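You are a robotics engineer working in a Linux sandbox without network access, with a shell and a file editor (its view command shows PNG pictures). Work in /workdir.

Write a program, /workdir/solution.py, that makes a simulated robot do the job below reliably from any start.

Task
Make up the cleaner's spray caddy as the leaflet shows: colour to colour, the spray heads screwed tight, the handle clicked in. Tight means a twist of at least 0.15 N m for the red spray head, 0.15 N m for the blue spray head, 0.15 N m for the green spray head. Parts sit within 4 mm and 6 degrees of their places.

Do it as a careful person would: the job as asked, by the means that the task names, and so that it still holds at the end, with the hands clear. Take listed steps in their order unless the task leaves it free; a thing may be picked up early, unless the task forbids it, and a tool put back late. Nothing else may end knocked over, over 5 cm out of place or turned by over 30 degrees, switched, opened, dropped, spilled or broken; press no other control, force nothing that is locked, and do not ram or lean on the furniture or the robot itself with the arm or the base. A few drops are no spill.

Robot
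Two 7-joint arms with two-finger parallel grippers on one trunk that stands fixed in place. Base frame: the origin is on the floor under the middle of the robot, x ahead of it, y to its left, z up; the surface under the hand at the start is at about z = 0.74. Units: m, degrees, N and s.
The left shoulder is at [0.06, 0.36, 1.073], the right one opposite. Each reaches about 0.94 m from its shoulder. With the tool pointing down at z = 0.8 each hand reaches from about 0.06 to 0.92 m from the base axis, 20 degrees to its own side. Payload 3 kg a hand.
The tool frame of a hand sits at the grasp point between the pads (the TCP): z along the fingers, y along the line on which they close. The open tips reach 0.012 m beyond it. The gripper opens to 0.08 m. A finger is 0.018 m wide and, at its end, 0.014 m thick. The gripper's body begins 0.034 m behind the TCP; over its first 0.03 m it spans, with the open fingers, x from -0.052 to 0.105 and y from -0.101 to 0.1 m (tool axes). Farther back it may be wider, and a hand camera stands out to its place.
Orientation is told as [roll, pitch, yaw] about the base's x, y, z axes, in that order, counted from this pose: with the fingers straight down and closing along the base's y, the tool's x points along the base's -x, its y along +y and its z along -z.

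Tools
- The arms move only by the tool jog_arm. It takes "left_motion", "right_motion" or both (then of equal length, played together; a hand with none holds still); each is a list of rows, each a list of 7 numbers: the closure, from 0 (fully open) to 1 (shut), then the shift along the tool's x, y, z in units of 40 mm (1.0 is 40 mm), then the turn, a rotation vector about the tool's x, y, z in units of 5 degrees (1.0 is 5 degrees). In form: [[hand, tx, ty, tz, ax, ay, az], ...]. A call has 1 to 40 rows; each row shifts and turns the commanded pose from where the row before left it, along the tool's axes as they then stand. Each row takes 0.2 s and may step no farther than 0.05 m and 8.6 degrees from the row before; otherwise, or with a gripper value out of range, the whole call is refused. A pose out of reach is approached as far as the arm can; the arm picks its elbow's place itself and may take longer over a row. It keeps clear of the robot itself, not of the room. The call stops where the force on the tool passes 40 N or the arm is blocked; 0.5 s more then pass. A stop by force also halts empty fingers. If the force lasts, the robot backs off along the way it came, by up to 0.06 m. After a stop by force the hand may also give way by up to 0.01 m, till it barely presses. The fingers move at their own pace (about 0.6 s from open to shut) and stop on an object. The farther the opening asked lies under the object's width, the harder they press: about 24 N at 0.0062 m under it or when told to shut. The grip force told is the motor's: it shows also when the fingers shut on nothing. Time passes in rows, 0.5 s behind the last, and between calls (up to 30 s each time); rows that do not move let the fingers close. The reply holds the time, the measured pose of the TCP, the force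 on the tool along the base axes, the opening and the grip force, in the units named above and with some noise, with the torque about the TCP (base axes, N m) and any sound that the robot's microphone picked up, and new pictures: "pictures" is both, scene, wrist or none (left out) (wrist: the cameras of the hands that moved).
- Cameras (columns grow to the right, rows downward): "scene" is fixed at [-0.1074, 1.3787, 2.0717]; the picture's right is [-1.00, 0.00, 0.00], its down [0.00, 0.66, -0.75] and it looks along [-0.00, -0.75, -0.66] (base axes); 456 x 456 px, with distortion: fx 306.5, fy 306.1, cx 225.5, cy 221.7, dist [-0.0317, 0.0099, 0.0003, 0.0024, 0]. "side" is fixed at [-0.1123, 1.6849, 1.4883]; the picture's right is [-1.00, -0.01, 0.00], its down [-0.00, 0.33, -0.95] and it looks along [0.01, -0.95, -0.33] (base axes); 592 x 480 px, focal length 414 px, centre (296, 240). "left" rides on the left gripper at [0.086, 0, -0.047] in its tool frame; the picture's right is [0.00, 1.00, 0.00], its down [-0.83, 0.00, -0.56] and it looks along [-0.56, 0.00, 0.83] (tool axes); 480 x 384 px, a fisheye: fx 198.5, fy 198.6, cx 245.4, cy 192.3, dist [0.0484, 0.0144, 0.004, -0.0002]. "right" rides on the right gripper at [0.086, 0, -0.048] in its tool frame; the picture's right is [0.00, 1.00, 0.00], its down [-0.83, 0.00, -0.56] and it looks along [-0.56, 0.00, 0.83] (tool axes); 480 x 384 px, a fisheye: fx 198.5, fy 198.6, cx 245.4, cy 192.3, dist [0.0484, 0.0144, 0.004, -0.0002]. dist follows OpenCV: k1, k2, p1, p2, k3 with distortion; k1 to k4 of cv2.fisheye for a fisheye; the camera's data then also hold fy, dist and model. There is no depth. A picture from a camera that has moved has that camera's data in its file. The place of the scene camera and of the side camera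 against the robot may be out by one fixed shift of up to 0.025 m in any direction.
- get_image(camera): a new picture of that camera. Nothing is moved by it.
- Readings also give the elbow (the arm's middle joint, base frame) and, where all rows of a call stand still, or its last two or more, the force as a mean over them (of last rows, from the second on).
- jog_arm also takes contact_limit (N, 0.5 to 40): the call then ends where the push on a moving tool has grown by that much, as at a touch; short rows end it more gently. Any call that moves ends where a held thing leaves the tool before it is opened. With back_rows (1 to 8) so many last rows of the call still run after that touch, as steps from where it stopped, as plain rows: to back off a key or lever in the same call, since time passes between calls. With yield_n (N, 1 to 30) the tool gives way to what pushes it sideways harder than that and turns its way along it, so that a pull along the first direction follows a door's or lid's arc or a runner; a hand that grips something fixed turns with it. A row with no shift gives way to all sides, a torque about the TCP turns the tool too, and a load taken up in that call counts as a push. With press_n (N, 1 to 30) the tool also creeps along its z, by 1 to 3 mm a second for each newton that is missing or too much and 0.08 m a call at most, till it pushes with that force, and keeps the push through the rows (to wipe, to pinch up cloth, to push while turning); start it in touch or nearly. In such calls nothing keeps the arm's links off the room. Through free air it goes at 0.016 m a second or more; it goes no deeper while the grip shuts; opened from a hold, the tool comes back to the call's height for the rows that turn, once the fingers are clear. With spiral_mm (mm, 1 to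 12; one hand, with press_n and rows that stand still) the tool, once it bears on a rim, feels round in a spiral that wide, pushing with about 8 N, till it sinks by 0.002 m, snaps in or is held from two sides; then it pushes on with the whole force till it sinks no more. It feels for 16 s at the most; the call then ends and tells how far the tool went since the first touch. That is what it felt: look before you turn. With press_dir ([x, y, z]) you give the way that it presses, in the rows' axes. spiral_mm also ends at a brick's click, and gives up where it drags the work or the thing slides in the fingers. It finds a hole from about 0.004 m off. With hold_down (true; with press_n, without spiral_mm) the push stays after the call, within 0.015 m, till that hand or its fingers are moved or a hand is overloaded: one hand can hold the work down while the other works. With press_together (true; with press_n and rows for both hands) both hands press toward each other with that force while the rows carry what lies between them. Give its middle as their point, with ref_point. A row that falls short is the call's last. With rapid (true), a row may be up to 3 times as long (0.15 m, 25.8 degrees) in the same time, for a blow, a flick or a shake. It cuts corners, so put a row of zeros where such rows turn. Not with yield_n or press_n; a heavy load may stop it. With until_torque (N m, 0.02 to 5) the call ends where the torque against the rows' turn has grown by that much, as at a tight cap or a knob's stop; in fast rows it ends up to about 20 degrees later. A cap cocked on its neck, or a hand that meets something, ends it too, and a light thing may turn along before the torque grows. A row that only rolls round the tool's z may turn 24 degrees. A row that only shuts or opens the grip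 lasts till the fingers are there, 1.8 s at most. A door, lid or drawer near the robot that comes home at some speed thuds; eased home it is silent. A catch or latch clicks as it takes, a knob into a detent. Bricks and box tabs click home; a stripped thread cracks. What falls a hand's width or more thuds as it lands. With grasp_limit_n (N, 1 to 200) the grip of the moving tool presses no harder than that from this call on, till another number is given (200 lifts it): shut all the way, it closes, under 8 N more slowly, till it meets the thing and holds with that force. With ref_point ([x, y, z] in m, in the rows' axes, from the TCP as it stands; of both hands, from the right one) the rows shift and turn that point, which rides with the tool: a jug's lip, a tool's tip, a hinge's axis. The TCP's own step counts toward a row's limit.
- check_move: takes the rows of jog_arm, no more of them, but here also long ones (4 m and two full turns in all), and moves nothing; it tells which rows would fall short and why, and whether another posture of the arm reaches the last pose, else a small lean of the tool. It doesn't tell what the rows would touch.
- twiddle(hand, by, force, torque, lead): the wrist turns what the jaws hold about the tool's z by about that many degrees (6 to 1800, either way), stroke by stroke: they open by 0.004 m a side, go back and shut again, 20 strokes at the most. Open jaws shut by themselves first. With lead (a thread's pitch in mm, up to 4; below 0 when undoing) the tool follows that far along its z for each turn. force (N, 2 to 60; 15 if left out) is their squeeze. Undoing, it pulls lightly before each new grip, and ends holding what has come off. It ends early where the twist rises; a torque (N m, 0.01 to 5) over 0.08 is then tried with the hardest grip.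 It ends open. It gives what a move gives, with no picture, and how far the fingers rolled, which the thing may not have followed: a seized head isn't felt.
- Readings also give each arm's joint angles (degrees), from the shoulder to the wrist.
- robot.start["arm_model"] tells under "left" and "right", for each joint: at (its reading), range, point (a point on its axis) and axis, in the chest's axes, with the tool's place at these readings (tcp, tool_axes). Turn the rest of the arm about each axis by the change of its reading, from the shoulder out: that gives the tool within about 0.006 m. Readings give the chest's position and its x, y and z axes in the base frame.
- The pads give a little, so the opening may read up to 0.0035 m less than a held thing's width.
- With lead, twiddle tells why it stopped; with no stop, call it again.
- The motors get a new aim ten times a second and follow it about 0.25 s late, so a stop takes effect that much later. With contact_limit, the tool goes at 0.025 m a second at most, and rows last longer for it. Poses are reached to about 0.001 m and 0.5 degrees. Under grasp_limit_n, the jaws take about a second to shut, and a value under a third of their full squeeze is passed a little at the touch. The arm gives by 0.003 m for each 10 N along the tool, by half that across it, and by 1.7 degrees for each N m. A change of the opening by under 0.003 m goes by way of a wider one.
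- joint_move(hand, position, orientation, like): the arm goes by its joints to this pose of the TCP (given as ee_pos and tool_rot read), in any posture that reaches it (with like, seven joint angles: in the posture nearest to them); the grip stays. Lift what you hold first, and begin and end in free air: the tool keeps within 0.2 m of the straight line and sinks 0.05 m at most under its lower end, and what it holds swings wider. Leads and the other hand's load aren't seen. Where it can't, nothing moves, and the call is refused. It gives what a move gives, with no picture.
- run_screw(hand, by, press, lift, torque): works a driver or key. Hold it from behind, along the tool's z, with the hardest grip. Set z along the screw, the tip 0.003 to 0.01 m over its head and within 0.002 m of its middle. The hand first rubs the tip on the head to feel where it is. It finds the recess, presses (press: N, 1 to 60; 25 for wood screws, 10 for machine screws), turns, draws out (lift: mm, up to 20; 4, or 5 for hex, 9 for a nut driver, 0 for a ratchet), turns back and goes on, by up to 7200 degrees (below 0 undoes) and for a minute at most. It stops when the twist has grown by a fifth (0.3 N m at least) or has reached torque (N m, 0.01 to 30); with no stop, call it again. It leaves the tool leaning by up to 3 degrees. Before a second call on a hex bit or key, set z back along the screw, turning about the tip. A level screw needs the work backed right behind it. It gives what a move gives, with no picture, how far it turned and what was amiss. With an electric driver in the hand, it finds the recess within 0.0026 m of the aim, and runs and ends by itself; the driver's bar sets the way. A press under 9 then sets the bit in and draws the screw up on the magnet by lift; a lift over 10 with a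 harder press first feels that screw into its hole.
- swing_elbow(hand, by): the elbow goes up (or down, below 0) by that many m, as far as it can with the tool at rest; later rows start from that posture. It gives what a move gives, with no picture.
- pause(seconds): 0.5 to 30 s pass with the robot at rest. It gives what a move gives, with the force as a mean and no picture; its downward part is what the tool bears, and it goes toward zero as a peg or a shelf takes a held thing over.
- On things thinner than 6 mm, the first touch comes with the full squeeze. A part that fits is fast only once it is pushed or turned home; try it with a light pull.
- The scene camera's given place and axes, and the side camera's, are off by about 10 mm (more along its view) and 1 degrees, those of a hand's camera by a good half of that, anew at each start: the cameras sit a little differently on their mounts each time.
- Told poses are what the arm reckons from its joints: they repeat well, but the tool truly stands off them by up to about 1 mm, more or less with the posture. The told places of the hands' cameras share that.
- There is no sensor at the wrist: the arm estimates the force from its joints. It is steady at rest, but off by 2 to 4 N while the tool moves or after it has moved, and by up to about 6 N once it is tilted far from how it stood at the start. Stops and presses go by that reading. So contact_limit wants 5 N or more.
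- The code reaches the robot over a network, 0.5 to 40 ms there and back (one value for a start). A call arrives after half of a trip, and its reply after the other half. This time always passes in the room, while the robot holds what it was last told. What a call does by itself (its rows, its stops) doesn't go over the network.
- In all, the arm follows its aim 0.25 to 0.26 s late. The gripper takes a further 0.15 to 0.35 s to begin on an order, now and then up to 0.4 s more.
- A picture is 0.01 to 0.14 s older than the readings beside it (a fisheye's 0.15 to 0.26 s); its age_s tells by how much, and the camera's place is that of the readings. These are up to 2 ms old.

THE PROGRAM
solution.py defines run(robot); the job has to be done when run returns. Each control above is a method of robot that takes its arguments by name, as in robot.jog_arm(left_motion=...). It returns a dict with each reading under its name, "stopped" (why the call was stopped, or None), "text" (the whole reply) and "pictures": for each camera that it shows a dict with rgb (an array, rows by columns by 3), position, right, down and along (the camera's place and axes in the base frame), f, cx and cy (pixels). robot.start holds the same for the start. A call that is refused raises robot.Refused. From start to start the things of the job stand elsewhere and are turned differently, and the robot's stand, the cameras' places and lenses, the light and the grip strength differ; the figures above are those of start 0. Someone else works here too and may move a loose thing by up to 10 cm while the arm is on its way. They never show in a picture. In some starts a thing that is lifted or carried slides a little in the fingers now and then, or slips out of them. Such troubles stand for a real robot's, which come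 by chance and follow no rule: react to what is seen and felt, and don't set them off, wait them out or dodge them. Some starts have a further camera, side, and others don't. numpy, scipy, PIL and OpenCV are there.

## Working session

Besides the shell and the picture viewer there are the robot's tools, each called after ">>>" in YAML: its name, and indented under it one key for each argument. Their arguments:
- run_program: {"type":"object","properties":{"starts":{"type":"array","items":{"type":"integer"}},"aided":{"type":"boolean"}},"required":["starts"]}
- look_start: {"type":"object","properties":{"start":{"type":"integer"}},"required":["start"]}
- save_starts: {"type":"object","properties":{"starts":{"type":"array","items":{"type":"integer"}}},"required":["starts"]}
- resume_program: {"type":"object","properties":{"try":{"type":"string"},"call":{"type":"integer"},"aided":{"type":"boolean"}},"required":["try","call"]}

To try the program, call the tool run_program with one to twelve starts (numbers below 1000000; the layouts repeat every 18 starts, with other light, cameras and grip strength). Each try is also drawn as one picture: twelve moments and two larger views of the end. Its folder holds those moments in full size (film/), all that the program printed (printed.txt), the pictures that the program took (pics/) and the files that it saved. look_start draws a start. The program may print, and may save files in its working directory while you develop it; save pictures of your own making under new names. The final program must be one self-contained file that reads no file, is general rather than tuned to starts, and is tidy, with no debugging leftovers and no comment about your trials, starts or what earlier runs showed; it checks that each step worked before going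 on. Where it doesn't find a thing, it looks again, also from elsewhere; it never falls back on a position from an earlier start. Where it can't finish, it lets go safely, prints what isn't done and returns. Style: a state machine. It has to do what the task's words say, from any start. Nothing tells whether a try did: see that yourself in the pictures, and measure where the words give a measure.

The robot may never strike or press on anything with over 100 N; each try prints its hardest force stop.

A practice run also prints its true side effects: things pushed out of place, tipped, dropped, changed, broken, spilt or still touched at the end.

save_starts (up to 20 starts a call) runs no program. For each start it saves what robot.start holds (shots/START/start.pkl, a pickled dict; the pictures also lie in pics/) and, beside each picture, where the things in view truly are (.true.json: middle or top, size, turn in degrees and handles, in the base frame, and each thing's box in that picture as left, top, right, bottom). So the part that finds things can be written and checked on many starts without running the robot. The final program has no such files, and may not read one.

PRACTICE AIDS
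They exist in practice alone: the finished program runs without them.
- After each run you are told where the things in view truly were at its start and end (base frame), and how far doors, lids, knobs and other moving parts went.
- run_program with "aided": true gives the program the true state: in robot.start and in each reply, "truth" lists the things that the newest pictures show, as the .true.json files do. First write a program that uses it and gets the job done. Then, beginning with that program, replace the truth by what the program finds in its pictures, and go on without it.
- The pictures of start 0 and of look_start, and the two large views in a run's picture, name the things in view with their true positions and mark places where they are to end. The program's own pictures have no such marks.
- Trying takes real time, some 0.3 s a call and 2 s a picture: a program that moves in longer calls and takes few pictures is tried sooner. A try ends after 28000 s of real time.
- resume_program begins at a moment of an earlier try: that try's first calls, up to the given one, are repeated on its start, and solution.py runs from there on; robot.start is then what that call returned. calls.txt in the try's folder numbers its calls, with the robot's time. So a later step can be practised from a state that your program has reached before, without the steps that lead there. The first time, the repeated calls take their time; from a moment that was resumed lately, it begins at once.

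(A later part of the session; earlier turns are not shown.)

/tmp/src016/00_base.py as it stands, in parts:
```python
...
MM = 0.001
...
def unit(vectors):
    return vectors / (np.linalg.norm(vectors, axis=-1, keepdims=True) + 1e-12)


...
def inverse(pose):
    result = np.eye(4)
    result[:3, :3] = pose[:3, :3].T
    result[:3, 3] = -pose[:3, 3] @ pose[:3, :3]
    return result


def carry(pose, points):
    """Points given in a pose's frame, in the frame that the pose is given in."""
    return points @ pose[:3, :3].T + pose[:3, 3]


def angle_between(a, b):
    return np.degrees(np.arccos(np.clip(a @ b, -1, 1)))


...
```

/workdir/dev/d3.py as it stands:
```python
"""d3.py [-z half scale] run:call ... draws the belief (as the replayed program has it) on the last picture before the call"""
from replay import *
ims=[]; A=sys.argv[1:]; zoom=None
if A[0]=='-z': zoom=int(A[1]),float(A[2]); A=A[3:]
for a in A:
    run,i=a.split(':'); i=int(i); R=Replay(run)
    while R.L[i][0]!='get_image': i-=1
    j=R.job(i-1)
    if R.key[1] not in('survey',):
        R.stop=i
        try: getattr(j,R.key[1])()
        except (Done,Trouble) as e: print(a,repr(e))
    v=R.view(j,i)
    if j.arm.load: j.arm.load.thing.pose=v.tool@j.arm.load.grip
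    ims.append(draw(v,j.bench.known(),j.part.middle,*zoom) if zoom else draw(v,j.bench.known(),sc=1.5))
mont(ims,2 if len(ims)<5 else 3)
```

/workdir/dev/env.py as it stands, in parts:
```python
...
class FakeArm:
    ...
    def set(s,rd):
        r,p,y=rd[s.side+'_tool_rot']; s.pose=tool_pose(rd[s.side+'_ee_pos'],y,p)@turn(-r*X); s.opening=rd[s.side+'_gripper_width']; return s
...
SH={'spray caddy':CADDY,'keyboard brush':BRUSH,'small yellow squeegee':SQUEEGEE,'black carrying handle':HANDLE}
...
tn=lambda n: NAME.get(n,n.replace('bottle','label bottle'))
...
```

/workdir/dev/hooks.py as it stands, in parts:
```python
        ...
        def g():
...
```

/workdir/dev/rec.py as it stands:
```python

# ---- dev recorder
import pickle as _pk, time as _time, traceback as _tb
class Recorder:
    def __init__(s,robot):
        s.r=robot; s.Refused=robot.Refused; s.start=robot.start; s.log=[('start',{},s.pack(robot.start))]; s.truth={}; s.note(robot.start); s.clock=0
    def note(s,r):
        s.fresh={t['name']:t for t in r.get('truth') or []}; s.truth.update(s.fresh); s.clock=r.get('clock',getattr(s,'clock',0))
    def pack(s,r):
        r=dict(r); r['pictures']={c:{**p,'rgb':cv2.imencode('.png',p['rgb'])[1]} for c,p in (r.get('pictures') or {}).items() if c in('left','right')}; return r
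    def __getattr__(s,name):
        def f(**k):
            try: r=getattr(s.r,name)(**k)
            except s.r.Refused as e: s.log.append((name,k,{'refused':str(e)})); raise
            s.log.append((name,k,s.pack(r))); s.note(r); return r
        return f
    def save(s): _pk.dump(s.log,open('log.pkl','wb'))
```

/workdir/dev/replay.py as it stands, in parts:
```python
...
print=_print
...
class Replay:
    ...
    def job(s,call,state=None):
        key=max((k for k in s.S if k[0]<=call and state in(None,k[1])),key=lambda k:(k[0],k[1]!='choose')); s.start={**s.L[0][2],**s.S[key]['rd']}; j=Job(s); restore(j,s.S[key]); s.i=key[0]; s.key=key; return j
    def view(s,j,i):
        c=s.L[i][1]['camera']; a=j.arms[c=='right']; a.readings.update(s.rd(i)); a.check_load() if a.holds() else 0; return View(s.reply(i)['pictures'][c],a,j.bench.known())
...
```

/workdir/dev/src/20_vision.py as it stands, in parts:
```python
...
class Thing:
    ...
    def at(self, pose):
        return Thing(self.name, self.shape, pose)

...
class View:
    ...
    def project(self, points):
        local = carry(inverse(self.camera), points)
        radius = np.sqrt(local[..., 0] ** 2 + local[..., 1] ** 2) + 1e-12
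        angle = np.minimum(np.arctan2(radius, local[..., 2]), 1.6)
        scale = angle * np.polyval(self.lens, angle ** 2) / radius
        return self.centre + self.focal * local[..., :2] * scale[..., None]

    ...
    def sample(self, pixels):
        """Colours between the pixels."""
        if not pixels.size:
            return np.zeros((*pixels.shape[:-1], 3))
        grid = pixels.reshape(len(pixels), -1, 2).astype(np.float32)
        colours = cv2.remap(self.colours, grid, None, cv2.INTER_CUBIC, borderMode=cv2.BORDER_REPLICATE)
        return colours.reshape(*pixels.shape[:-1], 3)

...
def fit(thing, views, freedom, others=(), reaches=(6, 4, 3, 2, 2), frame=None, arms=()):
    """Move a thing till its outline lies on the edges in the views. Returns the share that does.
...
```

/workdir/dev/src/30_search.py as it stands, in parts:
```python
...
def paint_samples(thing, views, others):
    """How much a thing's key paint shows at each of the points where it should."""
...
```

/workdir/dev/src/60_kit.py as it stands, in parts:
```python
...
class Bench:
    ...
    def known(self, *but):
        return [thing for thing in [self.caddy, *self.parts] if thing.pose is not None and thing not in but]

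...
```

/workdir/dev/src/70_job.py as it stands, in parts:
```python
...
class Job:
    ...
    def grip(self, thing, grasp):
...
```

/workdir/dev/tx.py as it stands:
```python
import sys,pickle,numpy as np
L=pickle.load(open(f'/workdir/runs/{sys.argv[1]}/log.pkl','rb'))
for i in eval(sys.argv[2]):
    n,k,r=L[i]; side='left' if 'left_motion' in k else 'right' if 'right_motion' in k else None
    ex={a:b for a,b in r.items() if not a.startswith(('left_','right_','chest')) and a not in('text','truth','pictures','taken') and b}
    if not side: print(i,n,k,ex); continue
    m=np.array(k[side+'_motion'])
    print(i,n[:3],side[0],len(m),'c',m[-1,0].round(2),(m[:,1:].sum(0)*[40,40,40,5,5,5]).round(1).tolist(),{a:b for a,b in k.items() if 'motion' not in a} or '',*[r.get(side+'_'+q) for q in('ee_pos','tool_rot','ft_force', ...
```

View /workdir/view/a.png

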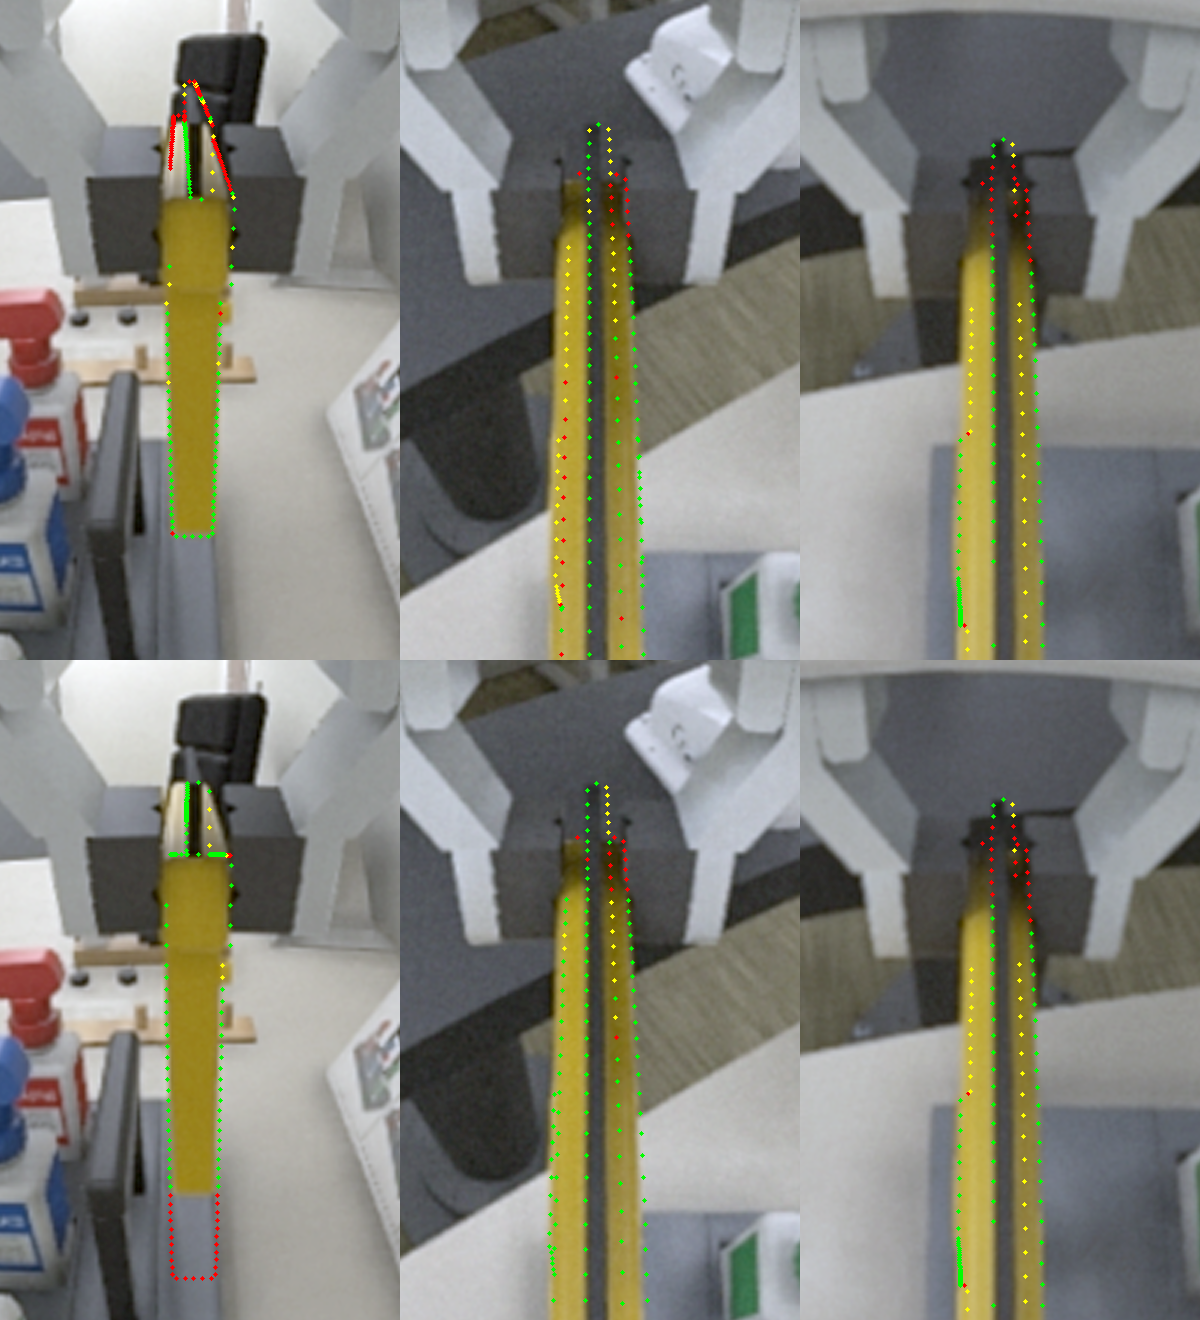

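```bash
cd /workdir/dev; export OMP_NUM_THREADS=1 OPENBLAS_NUM_THREADS=1; cat > sl.py <<'E'
"""true shifts of the load in the fingers, against the grip reckoned at the pick"""
from replay import *
import os
for d in sorted(glob.glob(f'/workdir/runs/{sys.argv[1]}*')):
    run=os.path.basename(d); R=Replay(run); keys=sorted(R.S); prev=None
    for (c,st) in keys:
        was,prev=prev,st if st!='choose' else prev
        if st not in('put_in','set_aside') or was!='pick': continue
        s=R.S[c,st]; side=('left','right')[s['arm']]; name,g,grip,_=s['arms'][s['arm']]['load']; sh=SH[tn(name)]; ref=carry(grip,sh.middle); rt=0
        for i in range(c,min(c+90,len(R.L))):
            n,k,r=R.L[i]
            if side+'_motion' in k and n=='jog_arm' and k[side+'_motion'][0][0]<1: break
            if n!='get_image': continue
            rd=R.rd(i); tool=FakeArm(side).set(rd).pose; T=[t for t in r.get('truth',[]) if t['name']==tn(name)]
            if rd[side+'_gripper_width']<.5*g['width']: break
            if not T: continue
            now=carry(inverse(tool),np.array(T[0]['centre'])); P=tool@grip; dt=T[0]['tilt']-angle_between(P[:3,2],Z)
            if np.linalg.norm(now-ref)>2.2*MM or 2.5<abs(dt-rt)<45: print(run[9:],i,name,f'lean {angle_between(tool[:3,2],-Z):.0f}',np.round((now-ref)/MM,1),f'tilt {dt-rt:.0f}'); ref=now; rt=dt
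E
python3 sl.py 01[67] | grep -v "^0 " | head -60; grep -B4 -A1 "!!.*slipped" ../runs/017_start{10,14,15,16}/dev.txt | cut -c13-150;  grep heard ../runs/017*/dev.txt | cut -c13-80 | sed 's/.dev.txt:heard//' | tr '\n' ';'
```

```text
11 423 squeegee lean 15 [-3.1  1.5 -0.1] tilt -0
2 164 red refill lean 0 [1.2 0.1 4. ] tilt -0
2 182 blue refill lean 0 [ 1.3 -1.1  4.5] tilt 1
2 221 red spray head lean 35 [-6.2 -0.6  4.5] tilt 1
2 314 blue spray head lean 48 [ 2.1 -0.9  2. ] tilt 7
5 109 red refill lean 0 [-1.5 -0.9  1.5] tilt 1
1 193 green refill lean 3 [-1.  -0.1  0.1] tilt -3
14 171 green refill lean 0 [-1.7 -0.5  2.7] tilt 1
15 167 blue refill lean 0 [-1.5  0.   5.9] tilt -0
3 571 squeegee lean 27 [-2.3  1.6  0.4] tilt 1
3 591 squeegee lean 35 [-2.  -0.5 -0.9] tilt 3
3 596 squeegee lean 36 [-6.9  0.2 -6. ] tilt 7
4 394 handle lean 0 [-2.3  0.3  0.8] tilt -0
4 422 squeegee lean 15 [-1.5 -0.   1.9] tilt 0
6 295 blue spray head lean 0 [14.8  0.1 21.3] tilt 29
6 679 brush lean 15 [ 2.5 -0.5 11.6] tilt 1
8 152 blue refill lean 1 [ 2.4  0.5 -0.5] tilt -1
start10/dev.txt-  !! [613] the caddy is no longer where it was
start10/dev.txt-   green spray head err [ 0.4 -1.2  0.8] tilt 0.3/3 yaw 102.7/103.0 foot 0.919
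start10/dev.txt-  > PUT_IN: the caddy is no longer where it was
start10/dev.txt-[613 1142.8s] RECOVER green spray head
start10/dev.txt:  !! [615] the green spray head has slipped out of the fingers
start10/dev.txt-   green spray head err [ 27.1  52.8 130.7] tilt 0.8/97 yaw -163.3/-14.0 foot 0.735

start14/dev.txt-  push [227] 45.0 went 45.0 hit False z 0.7893 F [0.4, -0.6, 1.4]
start14/dev.txt-  plan right cost 2.0 w 24 skew 0 lean 0 final True opening 0.0238
start14/dev.txt-   red spray head err [-0.3 -0.4  0.1] tilt 0.3/0 yaw 0.7/0.0 foot 0.765
start14/dev.txt-[229 465.7s] PUT_IN red spray head
start14/dev.txt:  !! [230] the red spray head has slipped out of the fingers
start14/dev.txt-   red spray head err [ 64.4 -56.3 119.4] tilt 0.5/0 yaw 56.4/23.0 foot 0.74

start15/dev.txt-  push [384] 45.0 went 45.4 hit False z 0.7907 F [0.9, -1.2, 2.0]
start15/dev.txt-  plan left cost 4.8 w 24 skew 0 lean 30 final True opening 0.0237
start15/dev.txt-   green spray head err [ 0.2  0.3 -0.3] tilt 0.5/0 yaw -3.2/-3.0 foot 0.764
start15/dev.txt-[386 762.0s] PUT_IN green spray head
start15/dev.txt:  !! [387] the green spray head has slipped out of the fingers
start15/dev.txt-   green spray head err [-18.  -51.7 119.7] tilt 0.8/97 yaw 0.2/155.0 foot 0.735

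start16/dev.txt-  > The green spray head is tight: 0.45 N m after 734 degrees.
start16/dev.txt-   green spray head err [ 0.3 -1.2 -0.2] tilt 0.2/0 yaw 78.7/79.0 foot 0.865
start16/dev.txt-[475 920.5s] PICK handle
start16/dev.txt-  push [485] 45.0 went 44.5 hit False z 0.8813 F [0.4, 1.2, 0.8]
start16/dev.txt:  !! [487] the handle has slipped out of the fingers
start16/dev.txt-  plan right cost 1.5 w 18 skew 0 lean 0 final True opening 0.0
start1 435 snap;start10 615 thud;start16 560 snap;start17 420 snap;start3 496 snap;start4 398 snap;start6 580 snap;start7 584 snap;start8 469 snap;start9 444 snap;
```

```bash
cd /workdir/dev; export OMP_NUM_THREADS=1 OPENBLAS_NUM_THREADS=1; python3 tx.py 017_start14 "range(228,231)"; python3 tx.py 017_start15 "range(385,388)";  python3 tx.py 017_start16 "range(486,488)"; python3 tx.py 017_start10 "range(614,616)"; python3 tx.py 017_start6 "range(291,296)";  sed -n '/PICK green spray/,$p' ../runs/017_start10/dev.txt | awk '!/ err /||/green spray|caddy/' | cut -c1-130 | head -22; python3 d3.py 017_start6:295 017_start6:288 017_start10:613 017_start15:380
```

```text
228 jog r 3 c 1.0 [0.0, 0.0, 0.0, 0.0, 0.0, 0.0]  [0.5251, 0.1498, 0.7894] [0.1, -0.2, 0.7] [0.2, -0.6, 2.0] [0.1, -0.04, -0.14] 0.0238 [[100.0, -290.0]]
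229 jog r 3 c 1.0 [-0.2, -0.0, -25.0, 0.0, 0.0, 0.0]  [0.5254, 0.1494, 0.8144] [0.1, -0.1, 0.7] [0.0, -0.5, 1.0] [0.08, -0.04, -0.13] 0.0238 [[100.0, -290.0]]
230 jog r 18 c 1.0 [14.8, -247.4, -179.1, -0.1, 0.3, -105.8]  [0.6334, 0.0458, 0.9087] [-0.2, -0.2, 56.4] [0.5, -1.4, 1.9] [0.03, -0.08, -0.2] 0.0 [('stopped', 'stopped in row 9 (right hand): the held thing left the tool; the commanded pose is now the measured one'), [160.0, -210.0], 'the held thing left the tool; the commanded pose is now the measured one']
385 jog l 3 c 1.0 [0.0, 0.0, 0.0, 0.0, 0.0, 0.0]  [0.9083, 0.1594, 0.7904] [-0.3, -30.3, -3.1] [0.6, -1.3, 2.8] [0.31, 0.05, -0.12] 0.0237 [[240.0, -110.0]]
386 jog l 3 c 1.0 [-12.7, -0.1, -21.6, 0.0, 0.0, 0.0]  [0.9083, 0.1592, 0.8151] [-0.3, -30.3, -3.1] [-0.3, 1.3, 2.4] [-0.09, 0.02, -0.19] 0.0237 [[240.0, -110.0]]
387 jog l 18 c 1.0 [77.6, -88.6, -249.5, -16.7, 0.3, -29.3]  [0.8882, 0.1416, 0.8962] [-0.9, -30.1, 0.6] [-2.0, -1.6, 2.4] [0.0, -0.3, -0.27] 0.0 [('stopped', 'stopped in row 7 (left hand): the held thing left the tool; the commanded pose is now the measured one'), [250.0, -110.0], 'the held thing left the tool; the commanded pose is now the measured one']
486 jog r 3 c 1.0 [0.0, 0.0, 0.0, 0.0, 0.0, 0.0]  [0.6003, -0.3103, 0.8813] [-0.4, 0.1, 0.3] [0.5, 1.3, 0.8] [-0.21, 0.23, 0.08] 0.0175 [[150.0, -210.0]]
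487 jog r 6 c 1.0 [0.1, -0.2, -59.0, 0.0, 0.0, 0.0]  [0.6001, -0.3105, 0.9395] [-0.3, 0.1, 0.3] [0.4, 0.1, -1.2] [-0.13, 0.01, 0.08] 0.0 [('stopped', 'stopped in row 6 (right hand): the held thing left the tool; the commanded pose is now the measured one'), [150.0, -210.0], 'the held thing left the tool; the commanded pose is now the measured one']
614 jog l 3 c 1.0 [1.4, 0.2, -29.2, 0.0, 0.0, 0.0]  [0.5176, 0.0222, 0.9987] [0.7, 3.0, -77.3] [-0.8, -1.7, -1.7] [-0.05, -0.12, -0.09] 0.0235 [[200.0, -150.0]]
615 jog l 24 c 1.0 [11.1, 347.8, 184.8, 4.4, 0.5, -118.7]  [0.6248, 0.3372, 0.9055] [-0.3, 2.5, 16.5] [0.3, -0.3, -1.5] [0.01, -0.15, 0.02] 0.0 [('stopped', 'stopped in row 14 (left hand): the held thing left the tool; the commanded pose is now the measured one'), [260.0, -110.0], ('heard', 'thud'), 'the held thing left the tool; the commanded pose is now the measured one']
291 jog l 11 c 0.5 [0.0, 0.0, 45.0, 0.0, 0.0, 0.0] {'contact_limit': 10.5} [0.4756, 0.2751, 0.7884] [-0.1, -0.1, -106.9] [-1.7, -2.9, 1.3] [0.15, -0.08, 0.17] 0.0398 [[160.0, -260.0]]
292 jog l 3 c 1.0 [0.0, 0.0, 0.0, 0.0, 0.0, 0.0]  [0.4753, 0.2748, 0.7887] [-0.1, -0.1, -106.9] [-2.4, -2.0, 2.0] [0.21, -0.23, 0.01] 0.0238 [[160.0, -260.0]]
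293 jog l 3 c 1.0 [-0.1, -0.0, -25.0, 0.0, 0.0, 0.0]  [0.4751, 0.2748, 0.8128] [-0.1, -0.1, -107.0] [-1.7, -1.7, -0.9] [0.26, -0.17, 0.02] 0.0246 [[160.0, -260.0]]
294 jog l 28 c 1.0 [-95.2, 343.8, -179.7, -0.0, 0.5, 52.3]  [0.6792, -0.0333, 0.9933] [-0.1, 0.1, -159.2] [-0.9, -3.5, 1.0] [0.26, 0.01, 0.01] 0.0232 [[90.0, -260.0]]
295 get_image {'camera': 'left'} {}
[511 964.4s] PICK green spray head
  push [521] 45.0 went 44.8 hit False z 0.7903 F [-0.5, -1.9, -0.3]
  plan left cost 3.8 w 24 skew 0 lean 0 final True opening 0.0235
   green spray head err [ 0.1  0.7 -0. ] tilt 0.2/0 yaw -138.5/-138.0 foot 0.765
[523 983.0s] PUT_IN green spray head
  grip [525] [ 0.5  0.9 -0.1] [ 0.2 -0.   0. ] green spray head err [0.6 0.1 0.5] tilt 0.2/0 yaw 102.7/103.0 foot 0.944
  grip [527] [-0.5  0.1 -0.4] [ 0.  -3.1 -0.1] green spray head err [ 0.7 -1.8 -0.2] tilt 2.7/1 yaw 102.3/102.0 foot 0.92
  grip [529] [-0. -0.  0.] [0. 0. 0.] green spray head err [ 0.5 -1.2  0.3] tilt 0.3/3 yaw 102.4/102.0 foot 0.918
  !! [529] the caddy is no longer where it was
   green spray head err [ 0.5 -1.2  0.3] tilt 0.3/3 yaw 102.4/102.0 foot 0.918
  > PUT_IN: the caddy is no longer where it was
[529 993.8s] RECOVER green spray head
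   green spray head err [ 1.5 -1.2 -0.2] tilt 0.2/3 yaw 102.4/102.0 foot 0.949
[530 996.0s] PUT_IN green spray head
  grip [532] [ 0.1 -0.  -0.2] [-0.1  0.   0.1] green spray head err [ 1.4 -1.5  0.4] tilt 0.4/3 yaw 102.3/102.0 foot 0.943
  grip [534] [-0.  0.  0.] [0. 0. 0.] green spray head err [ 0.9 -2.   0.2] tilt 0.4/3 yaw 102.3/102.0 foot 0.918
  !! [534] the caddy is no longer where it was
   green spray head err [ 0.9 -2.   0.2] tilt 0.4/3 yaw 102.3/102.0 foot 0.918
  > PUT_IN: the caddy is no longer where it was
[534 1000.6s] RECOVER green spray head
  grip [537] [ 0.1 -0.4  0.2] [-0.  0. -0.] green spray head err [0.4 1.2 0.4] tilt 0.3/3 yaw -138.7/-139.0 foot 0.764
  push [539] 11.0 went 9.7 hit False z 0.7908 F [-0.7, -1.0, 2.5]
017_start6:295 Trouble('the blue spray head cannot be put in as it is held now')
017_start6:288 Done(289, 'jog_arm')
017_start10:613 Trouble('the caddy is no longer where it was')
017_start15:380 Done(380, 'jog_arm')
```

View /workdir/view/a.png

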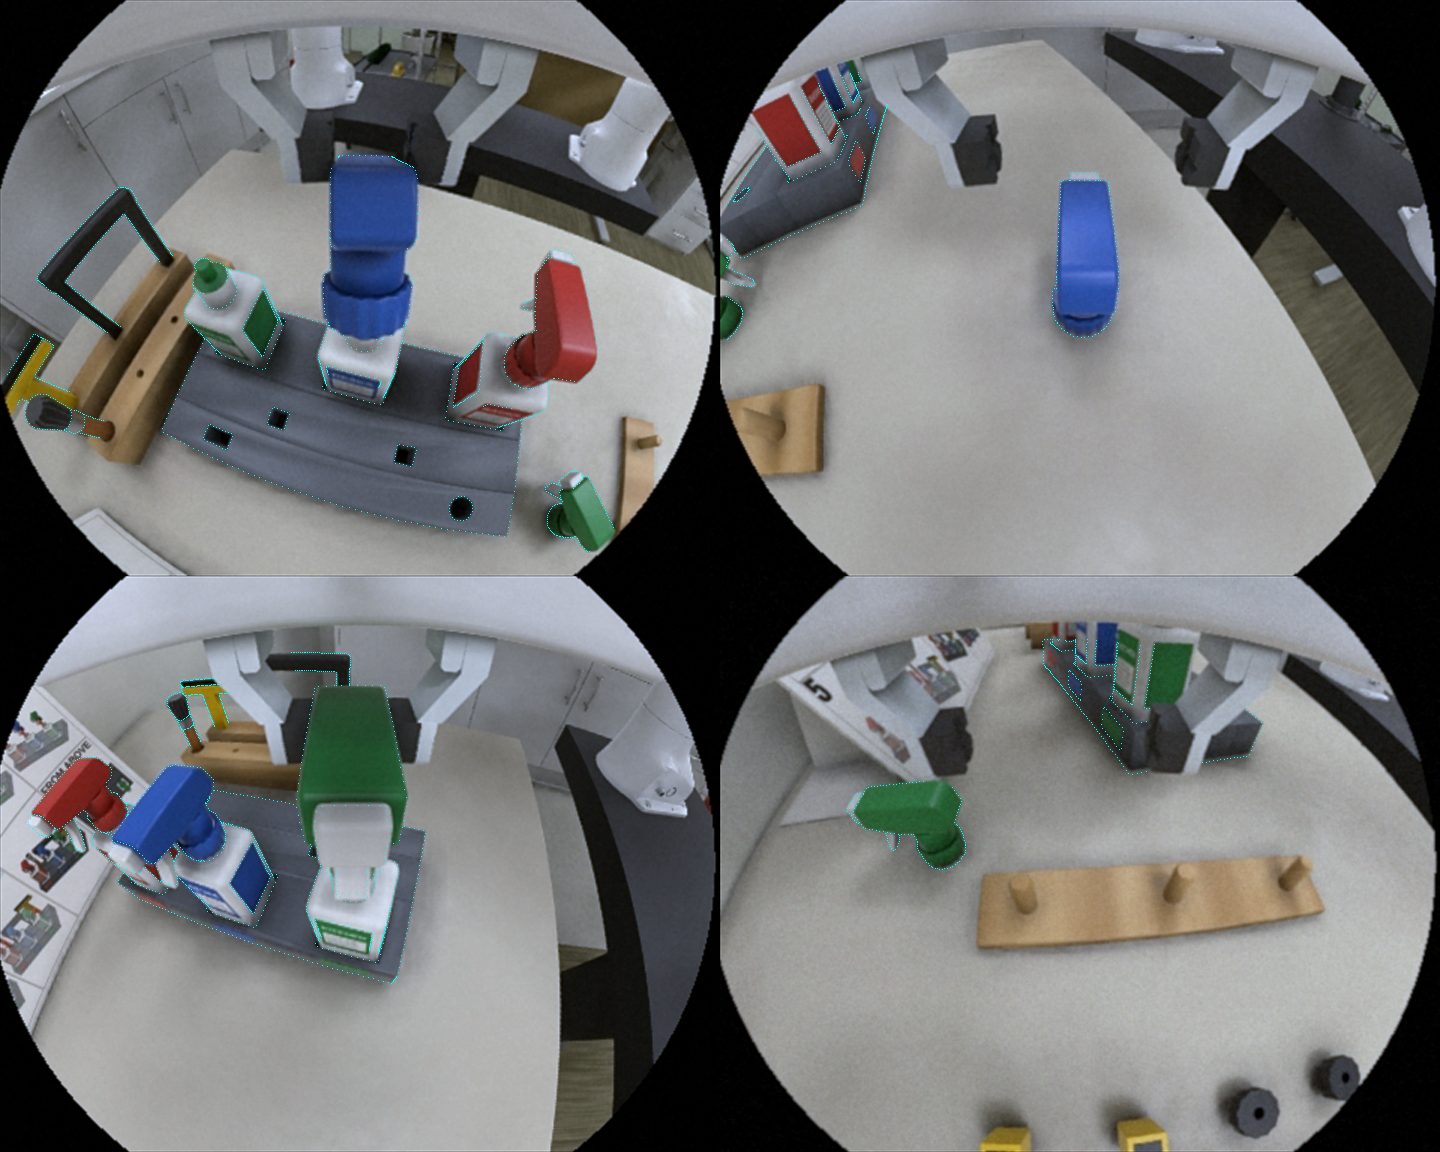

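```bash
cd /workdir/dev; export OMP_NUM_THREADS=1 OPENBLAS_NUM_THREADS=1; cp -r src /tmp/src017; cat > c2.py <<'E'
from replay import *
R=Replay('017_start10'); j=R.job(612); v=R.view(j,613); b=j.bench; O=b.known(b.caddy)
for re in((4,3,2,2),(10,7,5,3,2,2)):
    t=b.caddy.at(b.caddy.pose); print(fit(t,[v],[10,10,.7,0,0,10],O,re),np.mean(paint_samples(t,[v],O)))
p=v.project(carry(b.caddy.pose,np.array([[.05,.04,.042],[.14,.02,.042],[.05,-.04,.042],[.05,-.075,.02]]))); c=v.sample(p); l=np.log(c+.06); print(np.c_[c,l[:,2]-l[:,0],l[:,0]-l[:,1]])
E
python3 c2.py; for s in 3 6 17; do grep -A3 "] CLICK" ../runs/017_start$s/dev.txt | grep -v "^--" | cut -c1-120| head -4; grep -A3 "] CLICK" ../runs/017_start$s/dev.txt | grep push | tail -1; done; for s in 1 4 7 8 9 16; do grep -A1 "] CLICK" ../runs/017_start$s/dev.txt | grep push; done; echo; grep -B2 -A3 '!!' ../runs/017_start8/dev.txt | cut -c1-130; grep -A3 '!!.*red spray' ../runs/017_start{3,10}/dev.txt | grep " err" | cut -c13-150; sed -n '/PICK blue spray/,+4p' ../runs/017_start6/dev.txt | cut -c1-130
```

```text
0.41498907230455306 0.957554766559042
0.4161777724413502 0.9610828352490748
[[ 0.93  0.96  0.99  0.06 -0.03]
 [ 0.53  0.56  0.65  0.19 -0.06]
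 [ 0.4   0.44  0.51  0.21 -0.08]
 [ 0.51  0.52  0.55  0.08 -0.03]]
[492 1002.7s] CLICK handle
  push [496] 20.0 went 9.4 hit False z 0.9083 F [-5.2, -3.6, 21.2]
  !! [497] the handle has not clicked in
   handle err [0.8 0.8 2.4] tilt 0.3/0 yaw 88.4/88.0 foot 0.752
  push [549] 20.0 went 7.8 hit True z 0.9084 F [1.2, -0.1, 1.2]
[585 1259.5s] CLICK handle
  push [589] 20.0 went 9.7 hit False z 0.9077 F [-5.8, -3.1, 17.4]
  !! [590] the handle has not clicked in
   handle err [-1.3  0.2  0.6] tilt 0.1/0 yaw 94.6/95.0 foot 0.752
  push [641] 20.0 went 9.1 hit True z 0.9076 F [0.4, 0.1, 0.7]
[416 862.5s] CLICK handle
  push [420] 20.0 went 9.6 hit False z 0.9092 F [-7.8, -3.5, 18.1]
  !! [421] the handle has not clicked in
   handle err [ 0.2 -0.6  2.5] tilt 0.4/0 yaw 96.6/97.0 foot 0.752
  push [471] 20.0 went 7.9 hit True z 0.9092 F [0.7, 0.3, 0.8]
  push [435] 20.0 went 9.6 hit True z 0.9091 F [-1.1, -0.2, 1.1]
  push [407] 20.0 went 9.7 hit True z 0.9084 F [0.8, 0.6, -0.4]
  push [584] 20.0 went 8.7 hit True z 0.9081 F [0.2, 0.2, 2.2]
  push [478] 20.0 went 7.5 hit True z 0.9089 F [1.2, -1.7, -0.1]
  push [454] 20.0 went 7.1 hit True z 0.9084 F [-1.0, -1.8, 1.2]
  push [560] 20.0 went 8.9 hit True z 0.9085 F [-0.5, -0.9, 1.9]

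[251 520.9s] PICK blue spray head
  push [260] 45.0 went 36.9 hit True z 0.8103 F [-0.6, 0.4, 0.9]
  !! [260] the fingers met something on their way to the blue spray head
  plan left cost 4.9 w 74 skew 0 lean 30 final False opening 0.0796
   blue spray head err [1.1 0.1 0.1] tilt 0.2/0 yaw 70.5/70.0 foot 0.74
  > PICK: the fingers met something on their way to the blue spray head
start3/dev.txt-   red spray head err [42.1  0.2 -0. ] tilt 0.0/180 yaw 73.5/-116.0 foot 0.74
start10/dev.txt-   red spray head err [ 12.4 -70.6  -0. ] tilt 0.0/0 yaw 163.5/152.0 foot 0.74
start10/dev.txt-   red spray head err [0.5 0.1 0.4] tilt 0.4/1 yaw 102.5/102.0 foot 0.88
[281 582.2s] PICK blue spray head
  push [291] 45.0 went 45.1 hit False z 0.7884 F [-1.7, -2.9, 1.3]
  plan left cost 1.7 w 24 skew 0 lean 0 final True opening 0.0246
   blue spray head err [ -4.1 -12.7  20.8] tilt 0.3/31 yaw -107.0/-107.0 foot 0.728
[293 600.5s] PUT_IN blue spray head
[350 699.5s] PICK blue spray head
  !! [358] the blue spray head is no longer where it was
  plan left cost 1.9 w 24 skew 0 lean 0 final True opening 0.0599
   blue spray head err [-19.3 -89.7  -0.1] tilt 0.0/0 yaw -106.1/-119.0 foot 0.74
  > PICK: the blue spray head is no longer where it was
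[404 816.5s] PICK blue spray head
  push [415] 45.0 went 45.4 hit False z 0.7878 F [-1.4, 0.1, 0.5]
  plan left cost 1.7 w 24 skew 0 lean 0 final True opening 0.0238
   blue spray head err [-0.2 -0.1 -0.8] tilt 0.3/0 yaw -119.2/-119.0 foot 0.765
[417 867.5s] PUT_IN blue spray head
```

```bash
cd /workdir/dev; export OMP_NUM_THREADS=1 OPENBLAS_NUM_THREADS=1; cat > hop.py <<'E'
"""hop.py PREFIX: where the pushes of each insertion ended, against the last one, in the tool's level axes"""
from replay import *
import os
for d in sorted(glob.glob(f'/workdir/runs/{sys.argv[1]}*')):
    run=os.path.basename(d); R=Replay(run); keys=sorted(R.S)
    for c,st in keys:
        if st!='put_in': continue
        s=R.S[c,st]; name,g,grip,_=s['arms'][s['arm']]['load']; side=('left','right')[s['arm']]; end=min([k for k,_ in keys if k>c]+[len(R.L)-1])
        if sys.argv[2] not in name: continue
        T=[FakeArm(side).set(r).pose for n,k,r in R.L[c+1:end+1] if 'contact_limit' in k]
        if len(T)<2: continue
        x=unit(T[-1][:3,0]*(1,1,0)); M=np.c_[x,np.cross(Z,x),Z]
        print(run[9:],c,name[:5],side[0],'back' if grip[0,0]<0 else 'front',f'lean {angle_between(T[-1][:3,2],-Z):.0f}',' '.join('(%.1f %.1f|%.1f)'%tuple((p-T[0])[:3,3]@M/MM) for p in T))
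E
python3 hop.py 017 head; python3 hop.py 017 refill; python3 hop.py 017 handle
```

```text
1 342 green l back lean 0 (0.0 0.0|0.0) (1.4 -1.1|0.0) (-0.5 -0.8|1.4) (1.5 0.6|-8.0)
10 249 red s r back lean 0 (0.0 0.0|0.0) (2.0 0.1|0.1) (-0.4 -0.7|1.9) (1.4 0.3|0.2) (0.3 -0.4|1.7) (0.6 1.4|1.9) (1.0 -1.1|-0.2) (3.4 -0.9|1.9) (3.1 1.2|2.1) (1.4 1.6|1.9) (0.0 2.0|1.9) (-0.9 1.1|2.1) (-1.9 0.0|2.1) (-0.8 -1.2|1.3) (-0.1 -1.6|-0.8) (1.5 -2.2|2.1) (2.5 -1.9|2.1)
15 213 red s r back lean 1 (0.0 0.0|0.0) (0.8 0.1|-7.5)
15 300 blue  r back lean 0 (0.0 0.0|0.0) (1.7 1.0|0.8) (-1.7 0.1|1.7) (0.5 2.0|-1.1) (-0.4 -0.6|-0.2) (0.2 1.4|-8.1)
16 194 red s l front lean 3 (0.0 0.0|0.0) (1.1 -0.7|0.3) (-1.0 -0.0|-0.1) (-0.4 -0.2|-1.6) (-1.0 -1.3|-1.5) (-0.0 0.9|-0.3) (0.5 -1.6|0.3) (1.5 -0.9|0.1) (2.5 1.2|0.2) (1.0 1.8|0.0) (-0.5 1.5|-0.4) (-1.8 0.6|-9.9)
16 313 blue  l front lean 0 (0.0 0.0|0.0) (3.1 -0.0|-1.9) (-0.3 -0.3|-0.1) (1.7 1.2|-10.0)
17 196 red s l back lean 0 (0.0 0.0|0.0) (1.1 -0.1|0.0) (-0.9 0.8|-8.0)
17 336 green r back lean 15 (0.0 0.0|0.0) (-0.3 1.1|-8.2)
3 283 red s l back lean 0 (0.0 0.0|0.0) (1.7 -0.0|-8.0)
6 417 blue  l back lean 0 (0.0 0.0|0.0) (0.8 0.2|0.6) (-1.2 -0.7|-7.6)
6 490 green l back lean 15 (0.0 0.0|0.0) (1.2 -0.0|1.9) (-1.7 0.2|1.9) (0.9 0.6|0.5) (-1.4 -0.6|-7.3)
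7 196 red s l back lean 15 (0.0 0.0|0.0) (0.1 -0.6|-7.7)
7 345 green l front lean 0 (0.0 0.0|0.0) (2.4 0.2|1.6) (-0.3 0.4|-0.4) (2.0 1.5|1.8) (-0.0 -0.2|-0.2) (0.3 0.8|1.3) (2.0 -1.0|1.6) (2.7 0.1|1.8) (2.5 1.7|1.7) (1.5 1.6|1.5) (-0.2 2.8|1.7) (-1.2 1.4|-0.1) (-1.8 0.1|0.1) (-1.5 -0.1|0.0) (0.2 -1.9|1.8) (1.1 -1.5|1.5) (3.1 -0.9|1.7)
7 418 green l front lean 0 (0.0 0.0|0.0) (0.4 0.2|-0.1) (-1.8 0.4|-2.0) (-0.1 1.2|-0.1) (-1.1 -1.2|-1.7) (-1.1 1.1|0.0) (-0.2 -0.3|-1.7) (2.1 -0.2|0.0) (1.3 1.7|-0.1) (-0.4 2.6|0.1) (-1.2 2.0|-0.1) (-3.1 1.6|-0.1) (-2.9 -0.0|-9.8)
1 122 red r r back lean 1 (0.0 0.0|0.0) (0.0 -0.4|-27.4)
1 146 blue  r back lean 0 (0.0 0.0|0.0) (-0.6 -0.3|-27.1)
1 170 green r back lean 2 (0.0 0.0|0.0) (0.8 0.1|-0.1) (-0.5 -0.5|60.1) (-1.3 -0.1|0.0) (-1.6 0.3|0.0) (-0.4 -1.3|0.0) (0.0 -1.1|0.0) (-3.2 -0.6|-36.5)
10 121 red r r back lean 0 (0.0 0.0|0.0) (-0.5 0.5|-27.3)
10 146 blue  r back lean 1 (0.0 0.0|0.0) (-1.0 -0.2|-27.8)
10 170 green r back lean 0 (0.0 0.0|0.0) (0.2 0.0|-28.0)
14 121 red r r back lean 1 (0.0 0.0|0.0) (-0.0 0.5|-27.2)
14 145 blue  r back lean 0 (0.0 0.0|0.0) (0.0 0.3|-27.8)
14 169 green r back lean 1 (0.0 0.0|0.0) (0.2 -0.6|-26.3)
15 141 red r r back lean 1 (0.0 0.0|0.0) (-0.2 -0.0|-27.5)
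15 165 blue  r back lean 1 (0.0 0.0|0.0) (0.4 0.5|-25.0)
15 189 green r back lean 15 (0.0 0.0|0.0) (0.1 -0.5|-28.6)
16 121 red r r back lean 0 (0.0 0.0|0.0) (0.0 -0.2|-30.5)
16 145 blue  r back lean 0 (0.0 0.0|0.0) (-0.0 0.2|-29.5)
16 169 green r back lean 0 (0.0 0.0|0.0) (0.5 -0.1|-28.4)
17 123 red r r back lean 0 (0.0 0.0|0.0) (-0.4 -0.2|-27.6)
17 147 blue  r back lean 0 (0.0 0.0|0.0) (0.1 0.3|-27.2)
17 171 green r back lean 0 (0.0 0.0|0.0) (0.3 0.7|-27.0)
3 121 red r r back lean 1 (0.0 0.0|0.0) (-0.3 -0.2|-27.5)
3 146 blue  r back lean 1 (0.0 0.0|0.0) (0.1 -0.4|-27.7)
3 170 green r back lean 1 (0.0 0.0|0.0) (-0.2 -0.3|-27.2)
4 123 red r r back lean 1 (0.0 0.0|0.0) (0.3 0.1|-27.3)
4 147 blue  r back lean 0 (0.0 0.0|0.0) (-0.2 -1.0|-27.0)
4 171 green r back lean 0 (0.0 0.0|0.0) (-0.2 -0.2|-27.7)
6 122 red r r back lean 0 (0.0 0.0|0.0) (0.0 0.1|-26.5)
6 146 blue  r back lean 0 (0.0 0.0|0.0) (-0.3 0.1|-26.6)
6 170 green r back lean 0 (0.0 0.0|0.0) (0.5 -0.3|-27.6)
7 121 red r r back lean 0 (0.0 0.0|0.0) (-0.4 0.1|-27.2)
7 145 blue  r back lean 0 (0.0 0.0|0.0) (0.0 0.1|-28.2)
7 169 green r back lean 0 (0.0 0.0|0.0) (-0.2 0.6|-27.2)
8 124 red r r back lean 0 (0.0 0.0|0.0) (0.0 0.0|-28.1)
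8 148 blue  r back lean 1 (0.0 0.0|0.0) (-0.1 0.3|-28.1)
8 173 green r back lean 1 (0.0 0.0|0.0) (-0.6 -1.1|-27.4)
9 123 red r r back lean 0 (0.0 0.0|0.0) (-0.3 0.0|-27.2)
9 147 blue  r back lean 1 (0.0 0.0|0.0) (-0.8 0.3|-26.0)
9 171 green r back lean 0 (0.0 0.0|0.0) (-0.8 -0.5|-26.6)
7 540 handl r back lean 1 (0.0 0.0|0.0) (0.9 0.0|-0.2) (-0.9 -0.2|0.1) (1.4 -0.3|0.2) (2.7 -0.3|0.2) (0.4 -0.1|0.3) (0.7 -0.3|-29.8)
```

```bash
cd /workdir; wc -l dev/src/*
```

```text
   99 dev/src/00_base.py
  219 dev/src/10_shapes.py
  292 dev/src/20_vision.py
  255 dev/src/30_search.py
  209 dev/src/40_arm.py
  189 dev/src/50_plan.py
  207 dev/src/60_kit.py
  409 dev/src/70_job.py
 1879 total
```

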